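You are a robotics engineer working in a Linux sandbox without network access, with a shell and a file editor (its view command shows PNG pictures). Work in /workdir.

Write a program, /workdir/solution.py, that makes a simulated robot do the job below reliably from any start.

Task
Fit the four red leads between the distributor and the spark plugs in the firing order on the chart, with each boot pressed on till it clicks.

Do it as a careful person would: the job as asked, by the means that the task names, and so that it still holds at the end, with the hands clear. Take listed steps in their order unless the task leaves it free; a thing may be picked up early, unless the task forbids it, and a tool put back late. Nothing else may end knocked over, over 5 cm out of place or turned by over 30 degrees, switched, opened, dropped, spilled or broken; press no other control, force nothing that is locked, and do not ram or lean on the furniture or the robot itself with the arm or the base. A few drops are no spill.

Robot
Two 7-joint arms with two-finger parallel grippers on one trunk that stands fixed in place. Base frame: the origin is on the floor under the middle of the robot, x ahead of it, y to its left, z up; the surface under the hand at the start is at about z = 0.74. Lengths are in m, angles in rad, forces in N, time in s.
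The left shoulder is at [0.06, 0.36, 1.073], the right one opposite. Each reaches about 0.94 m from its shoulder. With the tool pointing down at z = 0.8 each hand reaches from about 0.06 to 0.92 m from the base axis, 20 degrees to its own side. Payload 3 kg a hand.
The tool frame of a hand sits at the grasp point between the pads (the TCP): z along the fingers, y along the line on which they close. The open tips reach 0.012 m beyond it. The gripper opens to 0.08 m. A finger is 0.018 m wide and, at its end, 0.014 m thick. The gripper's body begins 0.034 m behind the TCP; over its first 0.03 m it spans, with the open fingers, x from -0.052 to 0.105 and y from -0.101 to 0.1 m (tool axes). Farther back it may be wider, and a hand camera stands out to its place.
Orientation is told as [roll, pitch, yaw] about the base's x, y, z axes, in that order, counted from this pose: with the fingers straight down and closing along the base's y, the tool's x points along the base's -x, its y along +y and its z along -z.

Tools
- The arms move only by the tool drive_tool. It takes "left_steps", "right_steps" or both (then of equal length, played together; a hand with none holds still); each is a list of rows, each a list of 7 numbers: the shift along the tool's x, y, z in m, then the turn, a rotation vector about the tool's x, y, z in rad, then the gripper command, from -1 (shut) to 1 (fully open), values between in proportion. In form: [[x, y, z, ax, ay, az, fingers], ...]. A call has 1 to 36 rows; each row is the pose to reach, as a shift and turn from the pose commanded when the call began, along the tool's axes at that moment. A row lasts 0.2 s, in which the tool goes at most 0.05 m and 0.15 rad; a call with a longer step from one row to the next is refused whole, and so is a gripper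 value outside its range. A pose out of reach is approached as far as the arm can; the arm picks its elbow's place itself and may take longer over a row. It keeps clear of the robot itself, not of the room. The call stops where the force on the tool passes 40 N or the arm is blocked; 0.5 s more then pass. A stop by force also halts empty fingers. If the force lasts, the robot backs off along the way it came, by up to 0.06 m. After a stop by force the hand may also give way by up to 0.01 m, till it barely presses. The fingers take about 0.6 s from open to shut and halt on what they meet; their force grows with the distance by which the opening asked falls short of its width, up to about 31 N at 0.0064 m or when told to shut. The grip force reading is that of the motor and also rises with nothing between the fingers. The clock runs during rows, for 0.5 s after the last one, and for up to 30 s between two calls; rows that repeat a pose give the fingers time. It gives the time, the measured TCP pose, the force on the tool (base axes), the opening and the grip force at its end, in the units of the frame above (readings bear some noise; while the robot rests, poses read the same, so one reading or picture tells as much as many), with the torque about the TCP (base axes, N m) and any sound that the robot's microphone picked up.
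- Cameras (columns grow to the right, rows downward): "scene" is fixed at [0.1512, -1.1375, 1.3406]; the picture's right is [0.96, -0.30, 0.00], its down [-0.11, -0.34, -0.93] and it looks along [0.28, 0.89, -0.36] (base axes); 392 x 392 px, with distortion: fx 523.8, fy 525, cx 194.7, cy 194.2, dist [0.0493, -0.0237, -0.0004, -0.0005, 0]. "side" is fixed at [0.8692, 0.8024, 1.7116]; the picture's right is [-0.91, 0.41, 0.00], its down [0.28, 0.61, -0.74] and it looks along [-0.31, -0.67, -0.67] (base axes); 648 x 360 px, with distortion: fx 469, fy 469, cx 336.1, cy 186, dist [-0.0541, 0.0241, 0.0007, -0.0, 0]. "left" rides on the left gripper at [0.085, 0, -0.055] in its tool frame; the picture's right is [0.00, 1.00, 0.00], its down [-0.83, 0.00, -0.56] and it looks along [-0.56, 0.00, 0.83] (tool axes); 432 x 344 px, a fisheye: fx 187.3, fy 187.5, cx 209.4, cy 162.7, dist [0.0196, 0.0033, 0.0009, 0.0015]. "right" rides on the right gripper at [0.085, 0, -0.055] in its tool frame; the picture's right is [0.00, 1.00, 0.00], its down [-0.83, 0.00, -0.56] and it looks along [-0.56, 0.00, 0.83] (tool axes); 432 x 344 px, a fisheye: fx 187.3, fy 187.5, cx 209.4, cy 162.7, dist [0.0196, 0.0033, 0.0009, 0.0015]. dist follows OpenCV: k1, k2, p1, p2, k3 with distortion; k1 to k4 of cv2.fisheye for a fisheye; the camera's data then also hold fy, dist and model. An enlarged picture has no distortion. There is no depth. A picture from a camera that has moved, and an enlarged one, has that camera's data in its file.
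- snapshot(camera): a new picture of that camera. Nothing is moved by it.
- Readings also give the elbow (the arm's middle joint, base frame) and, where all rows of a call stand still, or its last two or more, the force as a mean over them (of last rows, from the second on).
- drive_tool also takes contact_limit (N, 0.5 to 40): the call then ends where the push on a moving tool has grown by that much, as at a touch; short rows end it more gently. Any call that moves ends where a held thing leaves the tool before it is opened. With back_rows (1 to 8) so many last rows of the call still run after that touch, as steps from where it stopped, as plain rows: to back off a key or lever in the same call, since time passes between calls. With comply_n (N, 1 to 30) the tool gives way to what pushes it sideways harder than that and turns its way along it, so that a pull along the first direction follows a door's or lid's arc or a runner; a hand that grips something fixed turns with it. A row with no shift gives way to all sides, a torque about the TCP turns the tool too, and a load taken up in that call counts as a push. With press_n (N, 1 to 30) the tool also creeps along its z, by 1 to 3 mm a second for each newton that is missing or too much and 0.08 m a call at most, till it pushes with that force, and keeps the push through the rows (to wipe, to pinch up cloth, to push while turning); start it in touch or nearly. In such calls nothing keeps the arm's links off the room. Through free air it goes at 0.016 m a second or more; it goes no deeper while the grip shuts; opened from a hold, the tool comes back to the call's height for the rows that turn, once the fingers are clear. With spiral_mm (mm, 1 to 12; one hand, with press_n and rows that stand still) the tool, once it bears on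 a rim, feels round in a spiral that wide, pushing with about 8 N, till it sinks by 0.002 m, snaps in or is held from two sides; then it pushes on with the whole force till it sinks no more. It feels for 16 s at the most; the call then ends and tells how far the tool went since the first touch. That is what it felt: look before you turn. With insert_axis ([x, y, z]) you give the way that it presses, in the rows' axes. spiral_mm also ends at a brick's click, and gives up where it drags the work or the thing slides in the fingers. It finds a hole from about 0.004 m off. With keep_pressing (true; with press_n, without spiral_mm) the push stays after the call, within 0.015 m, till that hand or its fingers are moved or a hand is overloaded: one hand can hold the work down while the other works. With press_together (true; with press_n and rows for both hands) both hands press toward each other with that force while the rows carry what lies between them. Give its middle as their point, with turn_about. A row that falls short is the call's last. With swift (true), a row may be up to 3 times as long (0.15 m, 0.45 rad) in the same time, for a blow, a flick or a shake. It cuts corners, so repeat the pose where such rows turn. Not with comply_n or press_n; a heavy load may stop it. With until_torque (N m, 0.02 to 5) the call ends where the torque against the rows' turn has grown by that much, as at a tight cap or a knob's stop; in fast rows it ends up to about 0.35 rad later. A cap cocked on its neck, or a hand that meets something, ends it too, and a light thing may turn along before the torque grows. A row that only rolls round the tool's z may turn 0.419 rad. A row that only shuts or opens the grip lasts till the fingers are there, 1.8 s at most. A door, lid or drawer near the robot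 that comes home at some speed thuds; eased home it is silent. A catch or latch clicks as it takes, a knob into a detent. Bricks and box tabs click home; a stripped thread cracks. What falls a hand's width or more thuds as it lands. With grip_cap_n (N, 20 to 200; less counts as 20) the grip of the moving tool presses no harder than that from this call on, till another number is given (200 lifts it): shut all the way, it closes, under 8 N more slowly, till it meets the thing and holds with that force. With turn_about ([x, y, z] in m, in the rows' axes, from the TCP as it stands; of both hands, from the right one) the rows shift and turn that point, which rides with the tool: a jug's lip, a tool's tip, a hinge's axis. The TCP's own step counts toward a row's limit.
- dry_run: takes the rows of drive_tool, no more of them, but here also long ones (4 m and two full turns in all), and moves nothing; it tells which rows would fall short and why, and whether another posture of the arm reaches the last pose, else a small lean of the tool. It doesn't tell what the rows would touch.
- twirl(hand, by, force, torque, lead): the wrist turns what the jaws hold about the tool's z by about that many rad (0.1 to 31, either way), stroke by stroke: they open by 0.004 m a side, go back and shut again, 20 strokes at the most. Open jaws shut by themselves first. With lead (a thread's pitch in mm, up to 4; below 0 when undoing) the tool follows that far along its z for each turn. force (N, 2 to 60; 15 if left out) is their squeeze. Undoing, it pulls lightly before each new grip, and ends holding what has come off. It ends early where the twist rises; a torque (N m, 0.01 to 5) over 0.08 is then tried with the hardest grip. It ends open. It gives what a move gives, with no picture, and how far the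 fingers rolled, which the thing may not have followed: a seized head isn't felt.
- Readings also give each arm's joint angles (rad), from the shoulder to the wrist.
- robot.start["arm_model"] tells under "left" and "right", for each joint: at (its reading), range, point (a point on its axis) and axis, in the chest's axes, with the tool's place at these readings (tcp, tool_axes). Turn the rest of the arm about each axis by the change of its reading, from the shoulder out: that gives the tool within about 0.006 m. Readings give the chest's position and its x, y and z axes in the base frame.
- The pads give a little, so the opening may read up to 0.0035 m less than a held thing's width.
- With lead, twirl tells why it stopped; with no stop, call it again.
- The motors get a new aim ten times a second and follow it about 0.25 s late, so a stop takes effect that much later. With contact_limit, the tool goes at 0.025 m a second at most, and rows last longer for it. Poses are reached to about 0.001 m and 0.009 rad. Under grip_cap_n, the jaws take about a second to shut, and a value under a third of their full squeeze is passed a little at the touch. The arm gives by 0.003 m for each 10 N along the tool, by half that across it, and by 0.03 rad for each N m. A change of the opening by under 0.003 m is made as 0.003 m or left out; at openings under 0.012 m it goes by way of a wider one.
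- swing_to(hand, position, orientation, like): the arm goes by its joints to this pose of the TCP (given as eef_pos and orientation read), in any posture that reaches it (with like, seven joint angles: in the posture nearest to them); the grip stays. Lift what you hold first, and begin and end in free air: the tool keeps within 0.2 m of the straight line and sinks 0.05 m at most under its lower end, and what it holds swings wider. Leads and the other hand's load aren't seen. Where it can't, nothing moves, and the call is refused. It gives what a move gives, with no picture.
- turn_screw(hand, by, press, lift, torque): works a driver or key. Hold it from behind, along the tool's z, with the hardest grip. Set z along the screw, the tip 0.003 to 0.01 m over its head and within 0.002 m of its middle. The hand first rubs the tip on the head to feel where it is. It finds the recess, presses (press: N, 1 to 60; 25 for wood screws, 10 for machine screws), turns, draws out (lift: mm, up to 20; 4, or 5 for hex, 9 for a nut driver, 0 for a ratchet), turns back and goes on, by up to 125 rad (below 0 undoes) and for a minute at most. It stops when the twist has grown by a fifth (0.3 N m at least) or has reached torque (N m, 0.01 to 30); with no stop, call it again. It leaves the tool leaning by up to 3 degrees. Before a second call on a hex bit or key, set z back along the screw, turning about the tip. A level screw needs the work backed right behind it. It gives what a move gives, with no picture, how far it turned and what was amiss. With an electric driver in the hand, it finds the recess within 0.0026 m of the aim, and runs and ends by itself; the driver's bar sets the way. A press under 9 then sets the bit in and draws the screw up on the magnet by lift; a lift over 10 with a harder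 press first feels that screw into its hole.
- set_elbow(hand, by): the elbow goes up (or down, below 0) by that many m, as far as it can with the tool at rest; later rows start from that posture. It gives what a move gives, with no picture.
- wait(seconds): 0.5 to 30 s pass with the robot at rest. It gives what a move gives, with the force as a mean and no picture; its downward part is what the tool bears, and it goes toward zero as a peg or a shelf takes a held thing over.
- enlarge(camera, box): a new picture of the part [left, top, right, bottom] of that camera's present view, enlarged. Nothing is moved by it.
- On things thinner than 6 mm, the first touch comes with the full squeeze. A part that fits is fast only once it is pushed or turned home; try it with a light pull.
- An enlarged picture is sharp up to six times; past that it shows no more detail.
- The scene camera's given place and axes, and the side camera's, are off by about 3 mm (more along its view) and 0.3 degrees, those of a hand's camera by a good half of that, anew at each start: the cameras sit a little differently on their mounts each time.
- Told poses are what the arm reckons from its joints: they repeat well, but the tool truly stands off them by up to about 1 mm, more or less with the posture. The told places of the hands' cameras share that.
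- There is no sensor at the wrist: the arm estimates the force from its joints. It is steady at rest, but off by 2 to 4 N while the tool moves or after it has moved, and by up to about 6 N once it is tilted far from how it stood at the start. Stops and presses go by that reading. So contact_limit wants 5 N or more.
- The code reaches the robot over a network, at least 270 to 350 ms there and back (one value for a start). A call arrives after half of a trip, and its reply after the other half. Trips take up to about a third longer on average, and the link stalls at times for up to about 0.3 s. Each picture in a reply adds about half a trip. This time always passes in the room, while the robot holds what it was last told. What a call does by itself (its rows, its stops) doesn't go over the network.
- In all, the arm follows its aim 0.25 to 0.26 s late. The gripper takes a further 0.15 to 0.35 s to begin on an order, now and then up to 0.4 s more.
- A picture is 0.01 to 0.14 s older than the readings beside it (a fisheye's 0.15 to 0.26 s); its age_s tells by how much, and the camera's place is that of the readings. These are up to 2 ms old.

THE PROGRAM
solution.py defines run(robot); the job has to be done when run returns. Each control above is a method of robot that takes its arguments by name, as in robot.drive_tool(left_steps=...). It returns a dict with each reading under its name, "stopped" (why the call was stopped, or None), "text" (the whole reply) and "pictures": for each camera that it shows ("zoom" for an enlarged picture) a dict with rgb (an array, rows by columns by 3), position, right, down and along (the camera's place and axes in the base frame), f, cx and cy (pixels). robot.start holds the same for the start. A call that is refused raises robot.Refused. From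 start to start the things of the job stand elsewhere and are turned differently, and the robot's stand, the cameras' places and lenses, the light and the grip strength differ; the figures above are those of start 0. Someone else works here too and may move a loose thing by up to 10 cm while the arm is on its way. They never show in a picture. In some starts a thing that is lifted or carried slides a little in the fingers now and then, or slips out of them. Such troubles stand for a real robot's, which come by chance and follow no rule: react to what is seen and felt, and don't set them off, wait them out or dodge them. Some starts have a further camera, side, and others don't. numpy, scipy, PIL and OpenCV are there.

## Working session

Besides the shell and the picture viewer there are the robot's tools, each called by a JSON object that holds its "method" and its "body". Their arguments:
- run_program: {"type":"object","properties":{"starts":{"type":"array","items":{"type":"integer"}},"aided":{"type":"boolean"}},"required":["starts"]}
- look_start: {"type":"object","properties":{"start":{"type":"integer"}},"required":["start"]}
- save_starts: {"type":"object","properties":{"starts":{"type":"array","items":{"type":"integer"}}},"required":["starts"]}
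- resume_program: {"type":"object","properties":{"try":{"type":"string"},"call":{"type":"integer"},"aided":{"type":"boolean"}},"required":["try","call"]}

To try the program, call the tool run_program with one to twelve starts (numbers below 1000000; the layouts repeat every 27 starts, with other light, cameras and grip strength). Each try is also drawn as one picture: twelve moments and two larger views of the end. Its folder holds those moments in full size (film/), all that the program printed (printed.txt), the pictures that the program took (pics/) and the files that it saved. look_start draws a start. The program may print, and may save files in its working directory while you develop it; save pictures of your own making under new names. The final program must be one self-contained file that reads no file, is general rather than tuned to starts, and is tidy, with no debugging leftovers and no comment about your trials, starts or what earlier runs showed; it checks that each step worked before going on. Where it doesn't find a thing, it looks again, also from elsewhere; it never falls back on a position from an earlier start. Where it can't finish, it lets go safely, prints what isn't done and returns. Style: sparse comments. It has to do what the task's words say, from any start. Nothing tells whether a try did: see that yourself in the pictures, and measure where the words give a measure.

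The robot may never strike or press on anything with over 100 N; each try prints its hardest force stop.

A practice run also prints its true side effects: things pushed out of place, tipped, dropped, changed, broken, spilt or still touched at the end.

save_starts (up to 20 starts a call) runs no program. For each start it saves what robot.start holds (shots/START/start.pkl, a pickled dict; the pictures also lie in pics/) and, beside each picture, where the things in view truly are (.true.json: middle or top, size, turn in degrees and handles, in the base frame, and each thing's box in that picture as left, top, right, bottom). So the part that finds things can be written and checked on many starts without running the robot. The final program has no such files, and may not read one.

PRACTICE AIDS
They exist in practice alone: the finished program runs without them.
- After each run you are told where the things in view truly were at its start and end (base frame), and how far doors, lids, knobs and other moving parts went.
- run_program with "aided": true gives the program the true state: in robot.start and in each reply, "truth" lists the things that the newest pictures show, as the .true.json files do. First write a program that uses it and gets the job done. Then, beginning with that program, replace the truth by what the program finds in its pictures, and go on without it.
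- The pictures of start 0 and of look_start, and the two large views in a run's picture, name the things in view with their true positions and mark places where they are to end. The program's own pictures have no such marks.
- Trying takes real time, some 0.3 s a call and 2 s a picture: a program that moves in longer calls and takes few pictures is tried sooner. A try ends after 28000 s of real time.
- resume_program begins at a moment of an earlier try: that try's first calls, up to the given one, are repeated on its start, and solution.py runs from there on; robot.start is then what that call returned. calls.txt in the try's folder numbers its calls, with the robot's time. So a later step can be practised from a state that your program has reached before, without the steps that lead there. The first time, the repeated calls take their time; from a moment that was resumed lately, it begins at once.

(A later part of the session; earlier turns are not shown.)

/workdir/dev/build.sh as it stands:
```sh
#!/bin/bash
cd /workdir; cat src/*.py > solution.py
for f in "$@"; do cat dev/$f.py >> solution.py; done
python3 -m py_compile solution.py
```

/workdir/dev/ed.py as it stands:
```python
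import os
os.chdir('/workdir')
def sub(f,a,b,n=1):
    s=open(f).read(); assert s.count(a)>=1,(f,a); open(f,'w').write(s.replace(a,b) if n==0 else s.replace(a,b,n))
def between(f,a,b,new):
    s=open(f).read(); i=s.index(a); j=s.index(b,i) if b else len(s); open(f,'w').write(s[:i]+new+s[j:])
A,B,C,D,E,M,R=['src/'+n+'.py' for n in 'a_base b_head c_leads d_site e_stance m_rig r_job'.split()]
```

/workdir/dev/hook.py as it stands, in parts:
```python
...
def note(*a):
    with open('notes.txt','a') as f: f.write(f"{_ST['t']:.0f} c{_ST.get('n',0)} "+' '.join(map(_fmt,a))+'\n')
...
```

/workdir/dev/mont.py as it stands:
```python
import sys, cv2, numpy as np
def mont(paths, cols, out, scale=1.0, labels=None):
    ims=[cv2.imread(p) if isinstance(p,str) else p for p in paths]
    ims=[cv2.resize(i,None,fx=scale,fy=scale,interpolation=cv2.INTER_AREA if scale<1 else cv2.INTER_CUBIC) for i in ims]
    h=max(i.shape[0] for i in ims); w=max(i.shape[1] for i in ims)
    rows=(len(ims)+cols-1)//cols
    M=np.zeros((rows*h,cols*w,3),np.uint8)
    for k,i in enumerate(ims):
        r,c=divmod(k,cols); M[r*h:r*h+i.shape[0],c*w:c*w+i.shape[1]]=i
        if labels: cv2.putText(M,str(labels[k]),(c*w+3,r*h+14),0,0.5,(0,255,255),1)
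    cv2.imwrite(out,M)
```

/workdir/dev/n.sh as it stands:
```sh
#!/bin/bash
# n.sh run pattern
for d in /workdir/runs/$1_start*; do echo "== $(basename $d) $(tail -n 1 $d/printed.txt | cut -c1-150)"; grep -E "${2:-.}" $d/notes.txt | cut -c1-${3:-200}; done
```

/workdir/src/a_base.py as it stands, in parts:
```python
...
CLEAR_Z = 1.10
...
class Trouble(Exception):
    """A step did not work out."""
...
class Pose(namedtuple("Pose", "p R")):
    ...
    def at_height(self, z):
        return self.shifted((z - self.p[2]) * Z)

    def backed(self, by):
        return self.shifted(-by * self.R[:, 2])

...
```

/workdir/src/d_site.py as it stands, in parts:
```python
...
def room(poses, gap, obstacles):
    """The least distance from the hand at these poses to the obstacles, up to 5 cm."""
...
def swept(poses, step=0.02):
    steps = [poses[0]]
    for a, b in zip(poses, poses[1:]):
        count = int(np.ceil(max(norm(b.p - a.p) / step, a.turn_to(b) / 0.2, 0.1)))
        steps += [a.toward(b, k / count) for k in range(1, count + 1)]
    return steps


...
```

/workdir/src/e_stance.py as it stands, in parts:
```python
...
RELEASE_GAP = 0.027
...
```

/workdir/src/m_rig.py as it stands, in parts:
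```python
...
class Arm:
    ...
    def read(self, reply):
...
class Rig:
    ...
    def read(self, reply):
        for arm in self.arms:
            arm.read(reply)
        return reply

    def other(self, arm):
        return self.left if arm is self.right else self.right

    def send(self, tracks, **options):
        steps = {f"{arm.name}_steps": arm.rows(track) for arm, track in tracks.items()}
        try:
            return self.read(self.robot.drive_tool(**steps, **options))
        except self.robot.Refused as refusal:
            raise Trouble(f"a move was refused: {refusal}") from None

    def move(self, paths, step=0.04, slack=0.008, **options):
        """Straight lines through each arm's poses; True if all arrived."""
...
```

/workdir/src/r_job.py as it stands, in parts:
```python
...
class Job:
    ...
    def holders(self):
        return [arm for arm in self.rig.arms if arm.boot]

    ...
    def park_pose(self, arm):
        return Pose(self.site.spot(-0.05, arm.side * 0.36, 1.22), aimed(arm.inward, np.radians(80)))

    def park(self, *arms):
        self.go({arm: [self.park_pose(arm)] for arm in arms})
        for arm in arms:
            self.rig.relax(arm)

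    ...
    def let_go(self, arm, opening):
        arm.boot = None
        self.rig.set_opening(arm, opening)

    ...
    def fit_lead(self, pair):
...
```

{"method": "resume_program", "body": {"try": "030_start12", "call": 193, "aided": true}}

```text
start 12: the program ran to its end; ended at 338 s after 8 calls; force stops 0; side effects: ht boot3a is still touched; ht boot3b is still touched; ht lead3 is still touched; picture: runs/032_start12/film.png
truly, at the start (base frame, m): red plug lead middle [0.402, -0.078, 0.744]; lead boot middle [0.408, 0.094, 0.749], turned -6.0 degrees; lead boot middle [0.397, -0.25, 0.749], turned -10.0 degrees; red plug lead middle [0.462, -0.149, 0.744]; lead boot middle [0.454, 0.023, 0.749], turned -3.0 degrees; lead boot middle [0.47, -0.321, 0.749], turned -173.0 degrees; red plug lead middle [0.722, -0.108, 0.748]; lead boot middle [0.655, 0.05, 0.749], turned -159.0 degrees; lead boot middle [0.804, -0.259, 0.75], turned 27.0 degrees; red plug lead middle [0.736, -0.203, 0.745]; lead boot middle [0.709, -0.034, 0.75], turned -169.0 degrees; lead boot middle [0.731, -0.372, 0.749], turned -12.0 degrees
truly, at the end (base frame, m): red plug lead middle [0.402, -0.078, 0.744]; lead boot middle [0.408, 0.094, 0.749], turned -6.0 degrees; lead boot middle [0.397, -0.25, 0.749], turned -10.0 degrees; red plug lead middle [0.462, -0.149, 0.744]; lead boot middle [0.454, 0.023, 0.749], turned -3.0 degrees; lead boot middle [0.47, -0.321, 0.749], turned -173.0 degrees; red plug lead middle [0.531, -0.203, 1.071]; lead boot middle [0.521, -0.079, 0.962], turned 5.0 degrees; lead boot middle [0.54, -0.361, 1.143], turned -175.0 degrees; red plug lead middle [0.557, -0.098, 0.952]; lead boot middle [0.572, -0.028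, 0.896], turned -101.0 degrees; lead boot middle [0.55, -0.135, 0.835], turned -105.0 degrees; firing order chart middle [0.893, -0.006, 0.873], turned -95.0 degrees
truly, parts that move: brown mailer right lid wing turns from 90 (shut) to 0 (open) degrees: 0 at the start, 0 to 0 on the way, 0 at the end
[ 0.5575 -0.2506  0.9985] 0.0274
[[0.523, -0.076, 0.959], [0.591, -0.308, 0.959]]
[ 2.4  1.9 -0.8] [0.1, -1.1, 0.3] None
[[0.523, -0.076, 0.959], [0.562, -0.353, 1.084]]
[ 0.3 13.  -6.6] [-0.1, -11.9, 6.6] None
[[0.521, -0.079, 0.962], [0.54, -0.361, 1.143]]
```

```bash
cd /workdir/dev; cat > z1.py <<'E'
import cv2,glob,sys
from mont import mont
fs=sorted(glob.glob(f'/workdir/runs/{sys.argv[1]}/pics/*.png'))
fs=[f for f in fs if not f.split('/')[-1].startswith('000')]
ims=[cv2.resize(im,(int(400*im.shape[1]/im.shape[0]),400)) for im in map(cv2.imread,fs)]
mont(ims,int(sys.argv[2]),'m1.png')
E
python3 z1.py 032_start12 4
```

```text
(no output)
```

View /workdir/dev/m1.png

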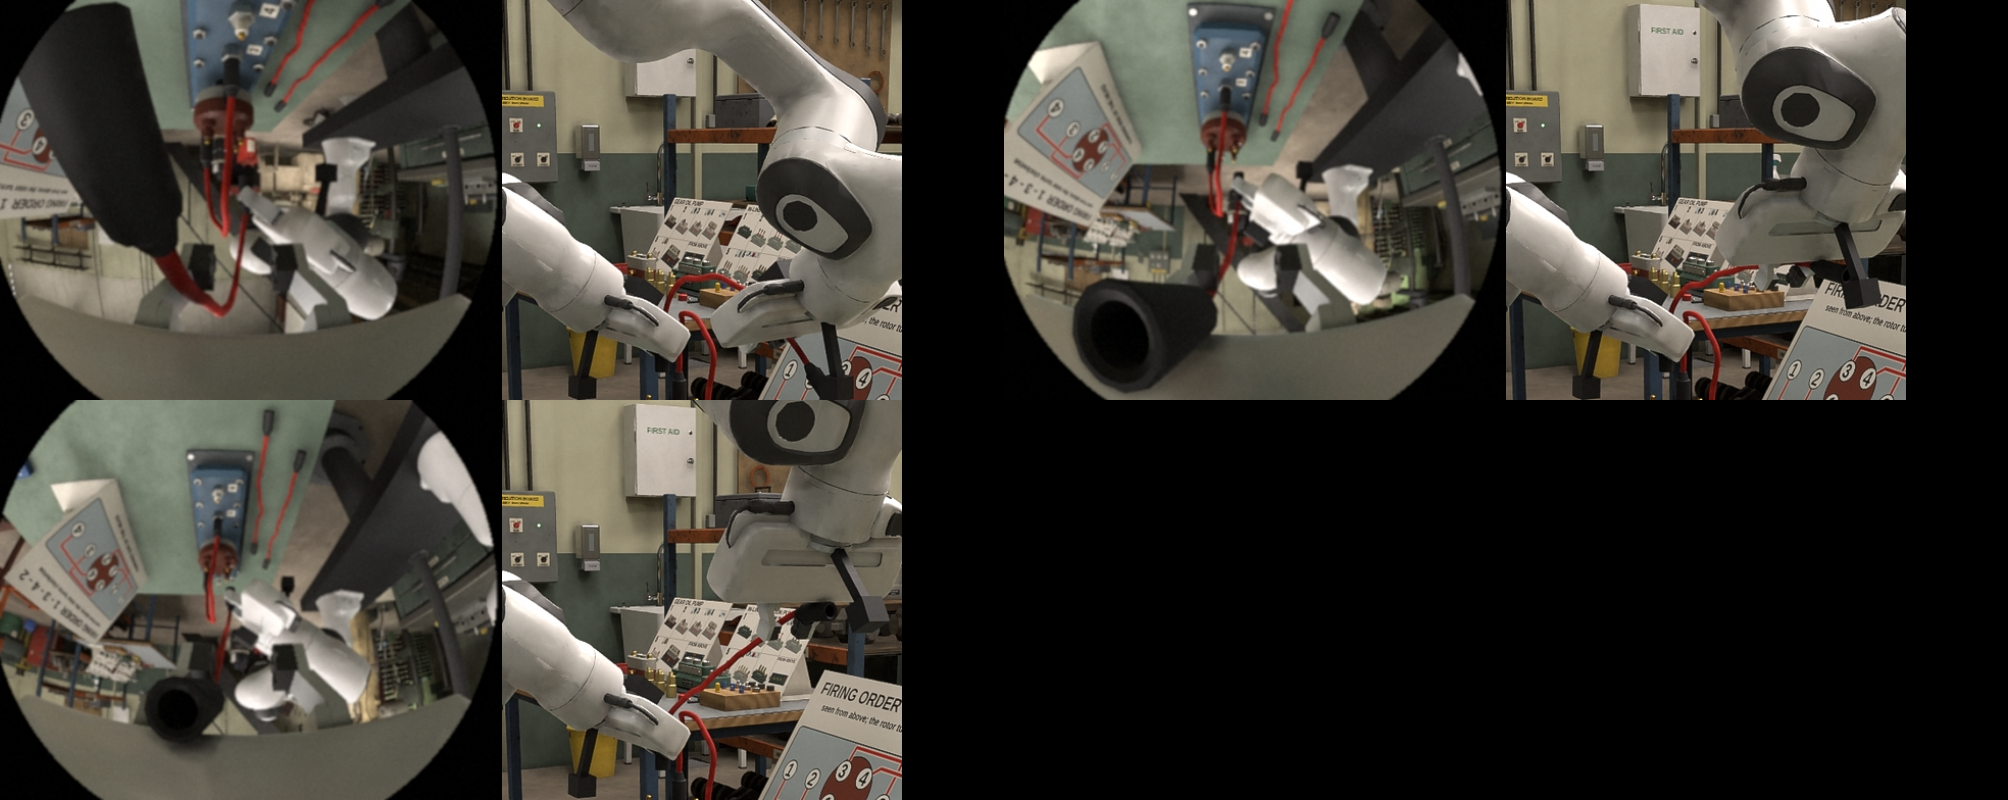

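```bash
cd /workdir && cat > dev/x9.py <<'E'

def run(robot):
    s=robot.start
    print([l for l in s['text'].split('\n') if 'pos' in l or 'gap' in l or 'stop' in l])
E
dev/build.sh hook x9; grep -n "way_out" runs/030_start12/solution.py
```

```text
1074:        self.way_out = []
1371:        arm.opening, arm.way_out, self.trying = grasp.gap, way[:1], [grasp.pose]
1378:        arm.way_out, self.trying = [], []
1433:        catcher.way_out = [pose.backed(0.09)]
1444:        catcher.way_out = []
1528:            arm.way_out, self.trying = [way.behind], [way.home]
1532:                arm.way_out = [way.ready, way.behind]
1536:            self.go({arm: arm.way_out}, step=0.008)
1542:        arm.way_out, self.trying = [way.behind, way.top], []
1545:        arm.way_out = []
1551:        arm.opening, arm.way_out, self.trying = RELEASE_GAP, [way.behind, way.top], [way.home]
1553:        arm.way_out.insert(0, way.home.backed(0.03))
1562:                arm.way_out, self.trying = [way.ready, way.behind], []
1572:            for pose in arm.way_out + ([] if arm.boot else [self.park_pose(arm)]):
1576:            arm.way_out = []
```

{"method": "resume_program", "body": {"try": "030_start12", "call": 192}}

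```text
start 12: the program ran to its end; ended at 329 s after 0 calls; force stops 0; side effects: ht boot3a is still touched; ht lead3 is still touched; picture: runs/033_start12/film.png
truly, at the start (base frame, m): red plug lead middle [0.402, -0.078, 0.744]; lead boot middle [0.408, 0.094, 0.749], turned -6.0 degrees; lead boot middle [0.397, -0.25, 0.749], turned -10.0 degrees; red plug lead middle [0.462, -0.149, 0.744]; lead boot middle [0.454, 0.023, 0.749], turned -3.0 degrees; lead boot middle [0.47, -0.321, 0.749], turned -173.0 degrees; red plug lead middle [0.722, -0.108, 0.748]; lead boot middle [0.655, 0.05, 0.749], turned -159.0 degrees; lead boot middle [0.804, -0.259, 0.75], turned 27.0 degrees; red plug lead middle [0.736, -0.203, 0.745]; lead boot middle [0.709, -0.034, 0.75], turned -169.0 degrees; lead boot middle [0.731, -0.372, 0.749], turned -12.0 degrees
truly, at the end (base frame, m): red plug lead middle [0.402, -0.078, 0.744]; lead boot middle [0.408, 0.094, 0.749], turned -6.0 degrees; lead boot middle [0.397, -0.25, 0.749], turned -10.0 degrees; red plug lead middle [0.462, -0.149, 0.744]; lead boot middle [0.454, 0.023, 0.749], turned -3.0 degrees; lead boot middle [0.47, -0.321, 0.749], turned -173.0 degrees; red plug lead middle [0.557, -0.168, 0.989]; lead boot middle [0.523, -0.076, 0.957], turned 6.0 degrees; lead boot middle [0.583, -0.272, 0.876], turned -148.0 degrees; red plug lead middle [0.557, -0.098, 0.952]; lead boot middle [0.572, -0.028, 0.896], turned -101.0 degrees; lead boot middle [0.55, -0.135, 0.835], turned -105.0 degrees; firing order chart middle [0.893, -0.006, 0.873], turned -95.0 degrees; brown mailer right lid wing middle [0.872, -0.492, 0.741], turned to 0.0 degrees (shut 90.0, open 0.0)
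truly, parts that move: brown mailer right lid wing turns from 90 (shut) to 0 (open) degrees: 0 at the start, 0 to 0 on the way, 0 at the end
['left_eef_pos: [0.5203, -0.0759, 0.9622]', 'left_finger_gap: 0.0175', 'right_eef_pos: [0.5579, -0.25, 0.8994]', 'right_finger_gap: 0.0274', 'chest position: [0.0001, -0.0002, 1.0728]']
```

```bash
cd /workdir && awk '/TROUBLE no loose/{n++} n==1' runs/030_start12/notes.txt | cut -c1-130 | head -24; python3 - <<'E'
import re,glob,collections
# where do calls spend time: count of slips in all runs so far
for f in sorted(glob.glob('/workdir/runs/0[23]*/notes.txt')):
    for l in open(f):
        if 'left the tool' in l or 'shifted' in l or 'sits badly' in l: print(f.split('/')[3],l[:100].strip())
E
```

```text
762 c468 TROUBLE no loose lead was found that a hand can take
769 c474 chart [9.3 1.7 -10.5]
774 c478 plan l4@-90:0.0 r0@-5:0.4
796 c489 relaxed left 0.0151
797 c490 relaxed right 0.0266
797 c491 dry right hand (row 15: joint 7 at its end ; short by 0.01 m and 0.297 rad; another posture of the arm reaches the last p
797 c492 dry right hand (row 8: joint 7 at its end ; short by 0.009 m and 0.087 rad; another posture of the arm reaches the last p
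797 c493 dry right hand (row 15: the arm is stretched; short by 0.007 m and 0.122 rad; another posture of the arm reaches the last
797 c494 dry right hand (row 9: joint 7 at its end ; short by 0.022 m and 0.262 rad; another posture of the arm reaches the last p
022_start19 64 c38 !! stopped in row 4 (right hand): the held thing left the tool; the commanded pose is now the
022_start19 550 c305 !! stopped in row 4 (left hand): the held thing left the tool; the commanded pose is now th
025_start10 240 c138 !! stopped in row 4 (left hand): the held thing left the tool; the commanded pose is now th
025_start5 235 c138 !! stopped in row 4 (right hand): the held thing left the tool; the commanded pose is now t
030_start12 326 c191 !! stopped in row 13 (right hand): the held thing left the tool; the commanded pose is now
030_start12 333 c194 !! stopped in row 12 (left hand): the held thing left the tool; the commanded pose is now t
030_start19 698 c405 !! stopped in row 9 (left hand): the held thing left the tool; the commanded pose is now th
030_start22 676 c402 TROUBLE the boot has shifted in the fingers
```

```bash
cd /workdir && python3 - <<'E'
exec(open('/workdir/dev/ed.py').read())
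between(R,"    def back_out(","    def fit_lead(",'''    def slip_free(self, arm):
        """Opens as wide as there is room for and backs off the cable, which may still run between the fingers."""
        path, hard = swept([arm.pose, arm.pose.backed(0.1)]), self.site.hard()
        self.let_go(arm, next((gap for gap in (0.08, 0.06, 0.04) if room(path, gap, hard) > 0.002), RELEASE_GAP))
        self.rig.move({arm: path[-1:]}, contact_limit=8)

    def back_out(self):
        """Each hand leaves the way it came; empty ones park."""
        def go_to(pose):
            if pose.p[2] > CLEAR_Z > arm.pose.p[2]:
                self.rig.move({arm: [arm.pose.at_height(CLEAR_Z)]}, step=0.02)
            self.rig.move({arm: [pose]}, step=0.02)

        for arm in self.rig.arms:
            slipped = not arm.boot and not arm.opening
            if slipped:
                self.let_go(arm, RELEASE_GAP)
            while arm.way_out:
                go_to(arm.way_out.pop(0))
            if slipped:
                self.slip_free(arm)
            if not arm.boot:
                go_to(self.park_pose(arm))

''')
E
cat > dev/inject.py <<'E'

_IN={'done':set(),'catch':0,'lift':0}
def _slip(job,arm,why):
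    note('INJECT',why,arm.name,arm.pose.p)
    arm.opening=arm.gap+0.005; job.rig.send({arm:[arm.pose]*5}); arm.opening=0; job.rig.send({arm:[arm.pose]*3})
    note('INJECTED gap',arm.gap); raise Trouble('the lead slipped out of the fingers')
def _due(job,point):
    n=len(job.site.cables)
    if 'plan' not in _IN:
        rng=np.random.default_rng(int(abs(job.rig.robot.start['left_eef_pos'][0]*1e4+job.rig.robot.start['right_eef_pos'][1]*1e6)))
        _IN['plan']=[rng.choice(_POINTS) if k in _LEADS else None for k in range(5)]; note('INJECT plan',_IN['plan'])
    if n not in _IN['done'] and _IN['plan'][n]==point:
        _IN['done'].add(n); return True
_go,_catch,_both,_press=Job.go,Job.catch,Job.grip_both,Job.press_on
def _go2(s,paths,**k):
    if k.get('slack')==0.04 and not s.holders[0].way_out and _due(s,'high'): _slip(s,s.holders[0],'high')
    return _go(s,paths,**k)
def _both2(s,*a): _IN['catch']=0; return _both(s,*a)
def _catch2(s,holder,shown):
    _IN['catch']+=1
    if _due(s,f"show{_IN['catch']}"): _go(s,{holder:[shown.holder]},step=0.025); _slip(s,holder,'show')
    return _catch(s,holder,shown)
def _press2(s,arm,stance):
    if len(s.holders)==2:
        if _due(s,'first'): _slip(s,arm,'first')
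        if _due(s,'waiting'): _slip(s,s.rig.other(arm),'waiting')
    elif _due(s,'second'): _slip(s,arm,'second')
    return _press(s,arm,stance)
Job.go,Job.catch,Job.grip_both,Job.press_on=_go2,_catch2,_both2,_press2
_POINTS=['high','show1','show2','first','waiting','second']; _LEADS=(1,2,3)
E
dev/build.sh hook inject
```

```text
(no output)
```

{"method": "run_program", "body": {"starts": [12,0,1,2,3,4,5,6,8,9], "aided": true}}

```text
start 12: the program ran to its end; ended at 1238 s after 751 calls; force stops 0; side effects: none; picture: runs/034_start12/film.png
truly, at the start (base frame, m): red plug lead middle [0.402, -0.078, 0.744]; lead boot middle [0.408, 0.094, 0.749], turned -6.0 degrees; lead boot middle [0.397, -0.25, 0.749], turned -10.0 degrees; red plug lead middle [0.462, -0.149, 0.744]; lead boot middle [0.454, 0.023, 0.749], turned -3.0 degrees; lead boot middle [0.47, -0.321, 0.749], turned -173.0 degrees; red plug lead middle [0.722, -0.108, 0.748]; lead boot middle [0.655, 0.05, 0.749], turned -159.0 degrees; lead boot middle [0.804, -0.259, 0.75], turned 27.0 degrees; red plug lead middle [0.736, -0.203, 0.745]; lead boot middle [0.709, -0.034, 0.75], turned -169.0 degrees; lead boot middle [0.731, -0.372, 0.749], turned -12.0 degrees
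truly, at the end (base frame, m): red plug lead middle [0.55, 0.046, 0.951]; lead boot middle [0.55, 0.1, 0.835], turned -36.0 degrees; lead boot middle [0.528, -0.028, 0.895], turned 173.0 degrees; red plug lead middle [0.551, -0.013, 0.953]; lead boot middle [0.55, 0.035, 0.834], turned -43.0 degrees; lead boot middle [0.528, -0.071, 0.896], turned 160.0 degrees; red plug lead middle [0.55, -0.149, 0.95]; lead boot middle [0.572, -0.072, 0.895], turned 149.0 degrees; lead boot middle [0.55, -0.2, 0.834], turned 27.0 degrees; red plug lead middle [0.558, -0.098, 0.952]; lead boot middle [0.571, -0.028, 0.896], turned -101.0 degrees; lead boot middle [0.55, -0.135, 0.835], turned -105.0 degrees
truly, parts that move: brown mailer right lid wing turns from 90 (shut) to 0 (open) degrees: 0 at the start, 0 to 0 on the way, 0 at the end; brown mailer tuck flap turns from 90 (shut) to 0 (open) degrees: -0 at the start, -0 to -0 on the way, -0 at the end; brown mailer right back ear turns from 90 (shut) to 0 (open) degrees: 0 at the start, 0 to 0 on the way, 0 at the end; brown mailer lid turns from 90 (shut) to 0 (open) degrees: -0 at the start, -0 to -0 on the way, -0 at the end; brown mailer right inner wall turns from 90 (shut) to 0 (open) degrees: 0 at the start, 0 to 0 on the way, 0 at the end
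Trying again: the lead slipped out of the fingers
Trying again: the lead slipped out of the fingers
Trying again: the lead slipped out of the fingers
Trying again: an arm did not get where it was sent
Trying again: the lead slipped out of the fingers

start 0: the program ran to its end; ended at 1031 s after 590 calls; force stops 0; side effects: none; picture: runs/034_start0/film.png
truly, at the start (base frame, m): red plug lead middle [0.435, 0.021, 0.744]; lead boot middle [0.454, 0.192, 0.749], turned -8.0 degrees; lead boot middle [0.421, -0.15, 0.749], turned -105.0 degrees; red plug lead middle [0.454, -0.1, 0.744]; lead boot middle [0.473, 0.071, 0.749], turned 24.0 degrees; lead boot middle [0.432, -0.271, 0.749], turned 149.0 degrees; red plug lead middle [0.641, -0.094, 0.744]; lead boot middle [0.641, 0.078, 0.749], turned -5.0 degrees; lead boot middle [0.641, -0.266, 0.749], turned -8.0 degrees; red plug lead middle [0.683, -0.099, 0.744]; lead boot middle [0.685, 0.073, 0.749], turned -6.0 degrees; lead boot middle [0.68, -0.271, 0.749], turned -176.0 degrees; firing order chart middle [0.846, -0.145, 0.873], turned -95.0 degrees
truly, at the end (base frame, m): red plug lead middle [0.549, -0.004, 0.953]; lead boot middle [0.55, 0.036, 0.835], turned -48.0 degrees; lead boot middle [0.528, -0.072, 0.896], turned -168.0 degrees; red plug lead middle [0.54, 0.052, 0.951]; lead boot middle [0.528, -0.028, 0.896], turned 158.0 degrees; lead boot middle [0.55, 0.1, 0.835], turned -22.0 degrees; red plug lead middle [0.557, -0.147, 0.95]; lead boot middle [0.572, -0.072, 0.896], turned 102.0 degrees; lead boot middle [0.55, -0.2, 0.835], turned 79.0 degrees; red plug lead middle [0.563, -0.095, 0.953]; lead boot middle [0.572, -0.028, 0.896], turned -92.0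 degrees; lead boot middle [0.55, -0.135, 0.834], turned -64.0 degrees
truly, parts that move: brown mailer right lid wing turns from 90 (shut) to 0 (open) degrees: 0 at the start, 0 to 0 on the way, 0 at the end; brown mailer tuck flap turns from 90 (shut) to 0 (open) degrees: -0 at the start, -0 to -0 on the way, -0 at the end; brown mailer right back ear turns from 90 (shut) to 0 (open) degrees: 0 at the start, 0 to 0 on the way, 0 at the end
Trying again: the lead slipped out of the fingers
Trying again: the lead slipped out of the fingers
Trying again: the lead slipped out of the fingers

start 1: the program ran to its end; ended at 1081 s after 677 calls; force stops 0; side effects: none; picture: runs/034_start1/film.png
truly, at the start (base frame, m): red plug lead middle [0.418, 0.011, 0.744]; lead boot middle [0.426, 0.183, 0.749], turned -7.0 degrees; lead boot middle [0.41, -0.161, 0.749], turned -10.0 degrees; red plug lead middle [0.446, -0.112, 0.744]; lead boot middle [0.452, 0.06, 0.749], turned -8.0 degrees; lead boot middle [0.44, -0.284, 0.749], turned -178.0 degrees; red plug lead middle [0.717, 0.003, 0.755]; lead boot middle [0.688, 0.169, 0.751], turned 15.0 degrees; lead boot middle [0.701, -0.166, 0.749], turned 169.0 degrees; red plug lead middle [0.676, -0.155, 0.748]; lead boot middle [0.714, 0.012, 0.749], turned -10.0 degrees; lead boot middle [0.62, -0.318, 0.75], turned 169.0 degrees; firing order chart middle [0.845, -0.083, 0.873], turned -91.0 degrees
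truly, at the end (base frame, m): red plug lead middle [0.543, 0.049, 0.953]; lead boot middle [0.55, 0.101, 0.835], turned -93.0 degrees; lead boot middle [0.528, -0.028, 0.896], turned -114.0 degrees; red plug lead middle [0.548, -0.013, 0.954]; lead boot middle [0.55, 0.035, 0.835], turned -29.0 degrees; lead boot middle [0.528, -0.072, 0.895], turned 172.0 degrees; red plug lead middle [0.566, -0.144, 0.952]; lead boot middle [0.573, -0.072, 0.896], turned 2.0 degrees; lead boot middle [0.55, -0.2, 0.835], turned 169.0 degrees; red plug lead middle [0.571, -0.098, 0.95]; lead boot middle [0.572, -0.028, 0.896], turned 59.0 degrees; lead boot middle [0.55, -0.135, 0.834], turned 148.0 degrees
truly, parts that move: brown mailer right lid wing turns from 90 (shut) to 0 (open) degrees: 0 at the start, 0 to 0 on the way, 0 at the end; brown mailer tuck flap turns from 90 (shut) to 0 (open) degrees: -0 at the start, -0 to -0 on the way, -0 at the end
Trying again: the lead slipped out of the fingers
Trying again: the lead slipped out of the fingers
Trying again: the lead slipped out of the fingers
Trying again: a boot sits badly in the fingers

start 2: the program ran to its end; ended at 1184 s after 716 calls; force stops 0; side effects: none; picture: runs/034_start2/film.png
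truly, at the start (base frame, m): red plug lead middle [0.26, 0.132, 0.744]; lead boot middle [0.253, 0.304, 0.749], turned -2.0 degrees; lead boot middle [0.268, -0.04, 0.749], turned -5.0 degrees; red plug lead middle [0.295, 0.064, 0.744]; lead boot middle [0.284, 0.236, 0.749], turned -2.0 degrees; lead boot middle [0.306, -0.107, 0.749], turned -172.0 degrees; red plug lead middle [0.547, 0.039, 0.751]; lead boot middle [0.485, 0.199, 0.749], turned 23.0 degrees; lead boot middle [0.576, -0.129, 0.75], turned -175.0 degrees; red plug lead middle [0.519, -0.12, 0.744]; lead boot middle [0.589, 0.037, 0.749], turned 23.0 degrees; lead boot middle [0.463, -0.282, 0.749], turned 163.0 degrees; firing order chart middle [0.703, -0.014, 0.873], turned -96.0 degrees; brown mailer right lid wing middle [0.722, -0.442, 0.741], turned to 0.0 degrees (shut 90.0, open 0.0)
truly, at the end (base frame, m): red plug lead middle [0.389, 0.044, 0.953]; lead boot middle [0.378, -0.022, 0.896], turned 128.0 degrees; lead boot middle [0.4, 0.085, 0.835], turned 18.0 degrees; red plug lead middle [0.391, 0.097, 0.95]; lead boot middle [0.378, 0.022, 0.896], turned -119.0 degrees; lead boot middle [0.4, 0.15, 0.834], turned -82.0 degrees; red plug lead middle [0.425, -0.046, 0.95]; lead boot middle [0.422, 0.022, 0.896], turned -3.0 degrees; lead boot middle [0.4, -0.085, 0.835], turned -170.0 degrees; red plug lead middle [0.421, -0.095, 0.951]; lead boot middle [0.421, -0.022, 0.896], turned -60.0 degrees; lead boot middle [0.4, -0.15, 0.835], turned -50.0 degrees
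truly, parts that move: brown mailer right lid wing turns from 90 (shut) to 0 (open) degrees: 0 at the start, 0 to 0 on the way, 0 at the end; brown mailer tuck flap turns from 90 (shut) to 0 (open) degrees: -0 at the start, -0 to -0 on the way, -0 at the end
Trying again: the boot has shifted in the fingers
Trying again: the free end of the lead is no longer where it was seen
Trying again: the lead slipped out of the fingers
Trying again: the lead slipped out of the fingers
Trying again: the lead slipped out of the fingers
Trying again: an arm did not get where it was sent

start 3: the program ran to its end; ended at 1097 s after 652 calls; force stops 0; side effects: none; picture: runs/034_start3/film.png
truly, at the start (base frame, m): red plug lead middle [0.298, 0.088, 0.744]; lead boot middle [0.316, 0.259, 0.749], turned -7.0 degrees; lead boot middle [0.284, -0.083, 0.749], turned 0.0 degrees; red plug lead middle [0.271, -0.001, 0.744]; lead boot middle [0.289, 0.17, 0.749], turned 12.0 degrees; lead boot middle [0.254, -0.172, 0.749], turned 179.0 degrees; red plug lead middle [0.504, 0.113, 0.744]; lead boot middle [0.512, 0.285, 0.749], turned -7.0 degrees; lead boot middle [0.497, -0.059, 0.749], turned -10.0 degrees; red plug lead middle [0.565, 0.029, 0.744]; lead boot middle [0.567, 0.201, 0.749], turned -6.0 degrees; lead boot middle [0.563, -0.143, 0.749], turned -176.0 degrees; firing order chart middle [0.716, 0.023, 0.873], turned -97.0 degrees; brown mailer right lid wing middle [0.722, -0.442, 0.741], turned to 0.0 degrees (shut 90.0, open 0.0); bearing shell carton middle [0.9, -0.25, 0.75], turned 176.0 degrees; brown mailer right back ear middle [0.821, -0.431, 0.741], turned to 0.0 degrees (shut 90.0, open 0.0)
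truly, at the end (base frame, m): red plug lead middle [0.398, 0.042, 0.951]; lead boot middle [0.4, 0.085, 0.834], turned 41.0 degrees; lead boot middle [0.378, -0.022, 0.896], turned 94.0 degrees; red plug lead middle [0.394, 0.096, 0.952]; lead boot middle [0.4, 0.15, 0.835], turned -97.0 degrees; lead boot middle [0.378, 0.022, 0.895], turned -115.0 degrees; red plug lead middle [0.4, -0.045, 0.952]; lead boot middle [0.422, 0.022, 0.895], turned -144.0 degrees; lead boot middle [0.4, -0.085, 0.835], turned -46.0 degrees; red plug lead middle [0.401, -0.088, 0.951]; lead boot middle [0.422, -0.022, 0.895], turned 170.0 degrees; lead boot middle [0.4, -0.15, 0.834], turned -56.0 degrees
truly, parts that move: brown mailer right lid wing turns from 90 (shut) to 0 (open) degrees: 0 at the start, 0 to 0 on the way, 0 at the end; brown mailer right back ear turns from 90 (shut) to 0 (open) degrees: 0 at the start, 0 to 0 on the way, 0 at the end
Trying again: the lead slipped out of the fingers
Trying again: the lead slipped out of the fingers
Trying again: the lead slipped out of the fingers
Trying again: the fingers met something on the way down

start 4: the program ran to its end; ended at 1188 s after 733 calls; force stops 2, the hardest at 45 N; side effects: none; picture: runs/034_start4/film.png
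truly, at the start (base frame, m): red plug lead middle [0.347, -0.062, 0.744]; lead boot middle [0.337, 0.109, 0.749], turned -1.0 degrees; lead boot middle [0.357, -0.234, 0.749], turned -4.0 degrees; red plug lead middle [0.39, -0.118, 0.744]; lead boot middle [0.385, 0.054, 0.749], turned -4.0 degrees; lead boot middle [0.396, -0.29, 0.749], turned -174.0 degrees; red plug lead middle [0.615, 0.062, 0.744]; lead boot middle [0.634, 0.233, 0.749], turned -7.0 degrees; lead boot middle [0.591, -0.109, 0.749], turned -13.0 degrees; red plug lead middle [0.597, -0.196, 0.744]; lead boot middle [0.633, -0.027, 0.749], turned -14.0 degrees; lead boot middle [0.561, -0.364, 0.749], turned 152.0 degrees; firing order chart middle [0.823, -0.014, 0.873], turned -97.0 degrees
truly, at the end (base frame, m): red plug lead middle [0.501, 0.046, 0.951]; lead boot middle [0.5, 0.1, 0.834], turned -43.0 degrees; lead boot middle [0.478, -0.028, 0.896], turned 164.0 degrees; red plug lead middle [0.388, -0.129, 0.744]; lead boot middle [0.378, 0.043, 0.749], turned 4.0 degrees; lead boot middle [0.397, -0.301, 0.749], turned -177.0 degrees; red plug lead middle [0.514, -0.143, 0.951]; lead boot middle [0.522, -0.072, 0.895], turned 6.0 degrees; lead boot middle [0.5, -0.2, 0.834], turned 176.0 degrees; red plug lead middle [0.519, -0.097, 0.952]; lead boot middle [0.523, -0.028, 0.896], turned -90.0 degrees; lead boot middle [0.5, -0.135, 0.835], turned -113.0 degrees
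truly, parts that move: brown mailer right lid wing turns from 90 (shut) to 0 (open) degrees: 0 at the start, 0 to 0 on the way, 0 at the end; brown mailer tuck flap turns from 90 (shut) to 0 (open) degrees: -0 at the start, -0 to -0 on the way, -0 at the end; brown mailer lid turns from 90 (shut) to 0 (open) degrees: -0 at the start, -0 to -0 on the way, -0 at the end
Trying again: the lead slipped out of the fingers
Trying again: the lead slipped out of the fingers
Trying again: the lead slipped out of the fingers
Trying again: the lead slipped out of the fingers
Trying again: the free end of the lead is no longer where it was seen
Trying again: the free end of the lead was not found
Trying again: the free end of the lead was not found
Trying again: the free end of the lead was not found
Trying again: the free end of the lead was not found
Trying again: the lead slipped out of the fingers
Not done: the lead for plug 2 is not fitted.

start 5: the program ran to its end; ended at 985 s after 605 calls; force stops 1, the hardest at 47 N; side effects: none; picture: runs/034_start5/film.png
truly, at the start (base frame, m): red plug lead middle [0.411, 0.008, 0.744]; lead boot middle [0.408, 0.18, 0.749], turned -3.0 degrees; lead boot middle [0.415, -0.164, 0.749], turned -6.0 degrees; red plug lead middle [0.444, -0.07, 0.744]; lead boot middle [0.45, 0.102, 0.749], turned -8.0 degrees; lead boot middle [0.437, -0.242, 0.749], turned -178.0 degrees; red plug lead middle [0.665, -0.096, 0.744]; lead boot middle [0.664, 0.076, 0.749], turned -4.0 degrees; lead boot middle [0.667, -0.268, 0.749], turned -7.0 degrees; red plug lead middle [0.7, -0.171, 0.744]; lead boot middle [0.697, 0.002, 0.749], turned -5.0 degrees; lead boot middle [0.704, -0.342, 0.749], turned -175.0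 degrees; leaflet middle [0.622, -0.69, 0.873], turned 90.0 degrees
truly, at the end (base frame, m): red plug lead middle [0.544, 0.049, 0.951]; lead boot middle [0.55, 0.101, 0.835], turned -19.0 degrees; lead boot middle [0.528, -0.028, 0.896], turned 158.0 degrees; red plug lead middle [0.542, -0.006, 0.953]; lead boot middle [0.55, 0.035, 0.834], turned -89.0 degrees; lead boot middle [0.528, -0.072, 0.895], turned -111.0 degrees; red plug lead middle [0.553, -0.145, 0.952]; lead boot middle [0.572, -0.071, 0.896], turned -100.0 degrees; lead boot middle [0.55, -0.2, 0.835], turned -86.0 degrees; red plug lead middle [0.562, -0.097, 0.953]; lead boot middle [0.572, -0.028, 0.896], turned -90.0 degrees; lead boot middle [0.55, -0.135, 0.834], turned -110.0 degrees
truly, parts that move: brown mailer right lid wing turns from 90 (shut) to 0 (open) degrees: 0 at the start, 0 to 0 on the way, 0 at the end; brown mailer tuck flap turns from 90 (shut) to 0 (open) degrees: -0 at the start, -0 to -0 on the way, -0 at the end; brown mailer right back ear turns from 90 (shut) to 0 (open) degrees: 0 at the start, 0 to 0 on the way, 0 at the end
Trying again: the lead slipped out of the fingers
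Trying again: the lead slipped out of the fingers
Trying again: the lead slipped out of the fingers

start 6: the program ran to its end; ended at 1028 s after 608 calls; force stops 0; side effects: ht boot1a on the floor; ht boot1b is still touched; picture: runs/034_start6/film.png
truly, at the start (base frame, m): red plug lead middle [0.463, 0.093, 0.744]; lead boot middle [0.451, 0.265, 0.749], turned 0.0 degrees; lead boot middle [0.475, -0.079, 0.749], turned -3.0 degrees; red plug lead middle [0.501, -0.027, 0.744]; lead boot middle [0.494, 0.145, 0.749], turned -3.0 degrees; lead boot middle [0.509, -0.198, 0.749], turned -173.0 degrees; red plug lead middle [0.721, 0.086, 0.744]; lead boot middle [0.743, 0.256, 0.749], turned -6.0 degrees; lead boot middle [0.692, -0.084, 0.749], turned -13.0 degrees; red plug lead middle [0.714, -0.132, 0.744]; lead boot middle [0.749, 0.037, 0.749], turned 26.0 degrees; lead boot middle [0.678, -0.3, 0.749], turned 160.0 degrees
truly, at the end (base frame, m): red plug lead middle [0.295, -0.12, 0.031]; lead boot middle [0.458, -0.161, 0.01], turned -108.0 degrees; lead boot middle [0.141, -0.094, 0.096], turned 96.0 degrees; red plug lead middle [0.591, 0.096, 0.952]; lead boot middle [0.6, 0.15, 0.835], turned -89.0 degrees; lead boot middle [0.578, 0.022, 0.895], turned -108.0 degrees; red plug lead middle [0.612, -0.095, 0.951]; lead boot middle [0.622, -0.022, 0.896], turned 1.0 degrees; lead boot middle [0.6, -0.15, 0.834], turned 158.0 degrees; red plug lead middle [0.617, -0.047, 0.952]; lead boot middle [0.622, 0.022, 0.896], turned -88.0 degrees; lead boot middle [0.6, -0.085, 0.834], turned -112.0 degrees
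truly, parts that move: brown mailer right lid wing turns from 90 (shut) to 0 (open) degrees: 0 at the start, 0 to 0 on the way, 0 at the end; brown mailer tuck flap turns from 90 (shut) to 0 (open) degrees: -0 at the start, -0 to -0 on the way, -0 at the end; brown mailer lid turns from 90 (shut) to 0 (open) degrees: -0 at the start, -0 to -0 on the way, -0 at the end
Trying again: an arm did not get where it was sent
Trying again: the lead slipped out of the fingers
Trying again: the lead slipped out of the fingers
Trying again: the free end of the lead was not found
Trying again: the free end of the lead was not found
Trying again: the free end of the lead was not found
Trying again: the free end of the lead was not found
Trying again: the free end of the lead was not found
Trying again: the free end of the lead was not found
Trying again: the free end of the lead was not found
Not done: the lead for plug 2 is not fitted.

start 8: the program ran to its end; ended at 1177 s after 691 calls; force stops 0; side effects: none; picture: runs/034_start8/film.png
truly, at the start (base frame, m): red plug lead middle [0.346, 0.031, 0.744]; lead boot middle [0.349, 0.203, 0.749], turned -5.0 degrees; lead boot middle [0.344, -0.141, 0.749], turned -8.0 degrees; red plug lead middle [0.382, -0.094, 0.744]; lead boot middle [0.388, 0.078, 0.749], turned -8.0 degrees; lead boot middle [0.376, -0.266, 0.749], turned -178.0 degrees; red plug lead middle [0.581, -0.131, 0.744]; lead boot middle [0.596, 0.041, 0.749], turned -10.0 degrees; lead boot middle [0.566, -0.302, 0.749], turned -13.0 degrees; red plug lead middle [0.666, -0.098, 0.744]; lead boot middle [0.662, 0.074, 0.749], turned -4.0 degrees; lead boot middle [0.671, -0.27, 0.749], turned -174.0 degrees; firing order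 chart middle [0.807, 0.003, 0.873], turned -93.0 degrees; brown mailer right lid wing middle [0.822, -0.492, 0.741], turned to 0.0 degrees (shut 90.0, open 0.0)
truly, at the end (base frame, m): red plug lead middle [0.491, 0.045, 0.951]; lead boot middle [0.5, 0.1, 0.835], turned 90.0 degrees; lead boot middle [0.478, -0.028, 0.896], turned 77.0 degrees; red plug lead middle [0.499, -0.013, 0.953]; lead boot middle [0.5, 0.035, 0.834], turned -58.0 degrees; lead boot middle [0.478, -0.072, 0.896], turned -167.0 degrees; red plug lead middle [0.511, -0.146, 0.95]; lead boot middle [0.522, -0.072, 0.895], turned 97.0 degrees; lead boot middle [0.5, -0.2, 0.835], turned 111.0 degrees; red plug lead middle [0.517, -0.098, 0.952]; lead boot middle [0.522, -0.028, 0.896], turned -90.0 degrees; lead boot middle [0.5, -0.135, 0.834], turned -111.0 degrees
truly, parts that move: brown mailer right lid wing turns from 90 (shut) to 0 (open) degrees: 0 at the start, 0 to 0 on the way, 0 at the end; brown mailer right back ear turns from 90 (shut) to 0 (open) degrees: 0 at the start, 0 to 0 on the way, 0 at the end; brown mailer tuck flap turns from 90 (shut) to 0 (open) degrees: -0 at the start, -0 to -0 on the way, -0 at the end
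Trying again: the lead slipped out of the fingers
Trying again: the lead slipped out of the fingers
Trying again: the lead slipped out of the fingers
Trying again: the lead slipped out of the fingers

start 9: the program ran to its end; ended at 1078 s after 637 calls; force stops 0; side effects: none; picture: runs/034_start9/film.png
truly, at the start (base frame, m): red plug lead middle [0.397, -0.065, 0.744]; lead boot middle [0.398, 0.107, 0.749], turned -5.0 degrees; lead boot middle [0.397, -0.237, 0.749], turned -8.0 degrees; red plug lead middle [0.445, -0.139, 0.744]; lead boot middle [0.435, 0.032, 0.749], turned -2.0 degrees; lead boot middle [0.455, -0.311, 0.749], turned -172.0 degrees; red plug lead middle [0.652, 0.078, 0.744]; lead boot middle [0.63, 0.248, 0.749], turned 3.0 degrees; lead boot middle [0.674, -0.093, 0.749], turned 0.0 degrees; red plug lead middle [0.691, -0.095, 0.744]; lead boot middle [0.686, 0.077, 0.749], turned -4.0 degrees; lead boot middle [0.697, -0.267, 0.749], turned -174.0 degrees
truly, at the end (base frame, m): red plug lead middle [0.549, -0.005, 0.952]; lead boot middle [0.55, 0.035, 0.835], turned 56.0 degrees; lead boot middle [0.529, -0.072, 0.896], turned 122.0 degrees; red plug lead middle [0.536, 0.053, 0.951]; lead boot middle [0.55, 0.1, 0.835], turned -171.0 degrees; lead boot middle [0.528, -0.028, 0.896], turned -43.0 degrees; red plug lead middle [0.558, -0.146, 0.952]; lead boot middle [0.572, -0.072, 0.896], turned -99.0 degrees; lead boot middle [0.55, -0.2, 0.834], turned -96.0 degrees; red plug lead middle [0.564, -0.095, 0.954]; lead boot middle [0.572, -0.028, 0.895], turned -91.0 degrees; lead boot middle [0.55, -0.136, 0.837], turned -62.0 degrees
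truly, parts that move: brown mailer right lid wing turns from 90 (shut) to 0 (open) degrees: 0 at the start, 0 to 0 on the way, 0 at the end; brown mailer right back ear turns from 90 (shut) to 0 (open) degrees: 0 at the start, 0 to 0 on the way, 0 at the end; brown mailer tuck flap turns from 90 (shut) to 0 (open) degrees: -0 at the start, -0 to -0 on the way, -0 at the end
Trying again: an arm did not get where it was sent
Trying again: the lead slipped out of the fingers
Trying again: the lead slipped out of the fingers
Trying again: the lead slipped out of the fingers
Trying again: the lead slipped out of the fingers
```

```bash
cd /workdir && dev/n.sh 034 "TROUBLE|INJECT [^p]|LINK|!!|restance" 165 | grep -v "TROUBLE the lead slipped"
```

```text
== 034_start0 Trying again: the lead slipped out of the fingers
246 c147 INJECT high right [0.64 -0.28 1.23]
508 c297 INJECT show right [0.55 -0.17 1.30]
796 c462 INJECT show right [0.52 -0.08 1.29]
== 034_start1 Trying again: a boot sits badly in the fingers
313 c193 INJECT waiting left [0.52 -0.08 0.96]
585 c383 INJECT waiting right [0.48 -0.08 0.96]
849 c537 INJECT waiting right [0.47 -0.02 0.96]
922 c582 TROUBLE a boot sits badly in the fingers
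== 034_start12 Trying again: the lead slipped out of the fingers
253 c147 !! stopped in row 5 (right hand): the held thing left the tool; the commanded pose is now the measured one []
263 c152 !! None ['right hand out of reach, approached as far as the arm can: row 1 (row 1: the arm is stretched; short by 0.01 m and 0.0 rad)']
388 c228 INJECT first right [0.56 -0.25 0.90]
712 c447 INJECT second right [0.48 -0.08 0.96]
760 c469 TROUBLE an arm did not get where it was sent
859 c535 restance 15 5
1042 c638 INJECT second right [0.48 -0.02 0.96]
== 034_start2 Trying again: an arm did not get where it was sent
296 c181 TROUBLE the boot has shifted in the fingers
332 c219 TROUBLE the free end of the lead is no longer where it was seen
430 c280 INJECT second left [0.37 -0.02 0.96]
685 c430 INJECT show right [0.37 -0.08 1.30]
959 c591 INJECT show right [0.37 -0.03 1.30]
1151 c700 !! stopped in row 2 (right hand): the arm was blocked (arm near the robot's body); the commanded pose is now the measured one []
1151 c700 TROUBLE an arm did not get where it was sent
== 034_start3 Trying again: the fingers met something on the way down
329 c198 INJECT second left [0.47 -0.03 0.96]
607 c366 INJECT waiting right [0.33 -0.04 0.96]
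836 c503 INJECT show left [0.41 0.20 1.30]
897 c535 !! None ['right hand out of reach, approached as far as the arm can: row 2 (row 2: joint 6 at its end (1 is at the shoulder); short by 0.019 m and 0.0 rad)'
897 c535 TROUBLE the fingers met something on the way down
900 c537 !! None ["right hand out of reach, approached as far as the arm can: row 6 (row 6: the arm can't take that pose from this posture; short by 0.005 m and 0.0 
== 034_start4 Not done: the lead for plug 2 is not fitted.
341 c206 INJECT second left [0.47 -0.07 0.96]
554 c338 !! stopped in row 5 (right hand): the held thing left the tool; the commanded pose is now the measured one []
674 c411 INJECT first left [0.54 0.07 0.90]
693 c418 !! stopped in row 9 (left hand): the force on the tool passed its limit at 45 N (the readings are from after the stop); the commanded pose is now the measur
766 c469 !! stopped in row 13 (right hand): the held thing left the tool; the commanded pose is now the measured one []
778 c473 !! stopped in row 14 (right hand): the force on the tool passed its limit at 41 N (the readings are from after the stop); the commanded pose is now the meas
814 c498 TROUBLE the free end of the lead is no longer where it was seen
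817 c499 !! stopped in row 3 (right hand): the arm was blocked; the commanded pose is now the measured one []
844 c520 TROUBLE the free end of the lead was not found
873 c541 TROUBLE the free end of the lead was not found
896 c560 TROUBLE the free end of the lead was not found
919 c579 TROUBLE the free end of the lead was not found
940 c585 !! stopped in row 4 (left hand): the force on the tool changed by as much as was asked; the commanded pose now lies on the row's line, as far along as the t
992 c616 !! stopped in row 4 (right hand): the held thing left the tool; the commanded pose is now the measured one []
== 034_start5 Trying again: the lead slipped out of the fingers
314 c191 INJECT first right [0.56 -0.25 0.90]
332 c198 !! stopped in row 7 (right hand): the force on the tool passed its limit at 47 N (the readings are from after the stop); the commanded pose is now the measu
542 c342 INJECT show left [0.55 0.08 1.29]
778 c483 INJECT high left [0.58 0.08 1.23]
== 034_start6 Not done: the lead for plug 2 is not fitted.
256 c146 !! None ['left hand out of reach, approached as far as the arm can: row 10 (row 10: the arm is stretched; short by 0.008 m and 0.105 rad)']
256 c146 TROUBLE an arm did not get where it was sent
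357 c212 INJECT second left [0.57 -0.03 0.96]
627 c364 INJECT show right [0.56 -0.08 1.30]
653 c382 TROUBLE the free end of the lead was not found
680 c400 TROUBLE the free end of the lead was not found
702 c416 TROUBLE the free end of the lead was not found
725 c432 TROUBLE the free end of the lead was not found
747 c448 TROUBLE the free end of the lead was not found
770 c464 TROUBLE the free end of the lead was not found
793 c480 TROUBLE the free end of the lead was not found
== 034_start8 Trying again: the lead slipped out of the fingers
352 c208 INJECT second left [0.47 -0.08 0.96]
667 c403 INJECT second right [0.43 -0.08 0.96]
681 c409 !! None ["right hand out of reach, approached as far as the arm can: row 3 (row 3: the arm would meet the robot's body; short by 0.011 m and 0.0 rad)"]
906 c539 INJECT show right [0.50 -0.17 1.30]
972 c574 !! stopped in row 12 (right hand): the held thing left the tool; the commanded pose is now the measured one []
== 034_start9 Trying again: the lead slipped out of the fingers
203 c123 TROUBLE an arm did not get where it was sent
263 c157 !! stopped in row 4 (left hand): the held thing left the tool; the commanded pose is now the measured one []
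504 c300 !! stopped in row 3 (right hand): the held thing left the tool; the commanded pose is now the measured one []
608 c358 INJECT show left [0.56 0.09 1.30]
619 c363 !! None ['left hand out of reach, approached as far as the arm can: row 2 (row 2: the arm is stretched; short by 0.034 m and 0.0 rad)']
768 c455 restance 15 5
911 c541 INJECT first left [0.55 0.15 0.90]
```

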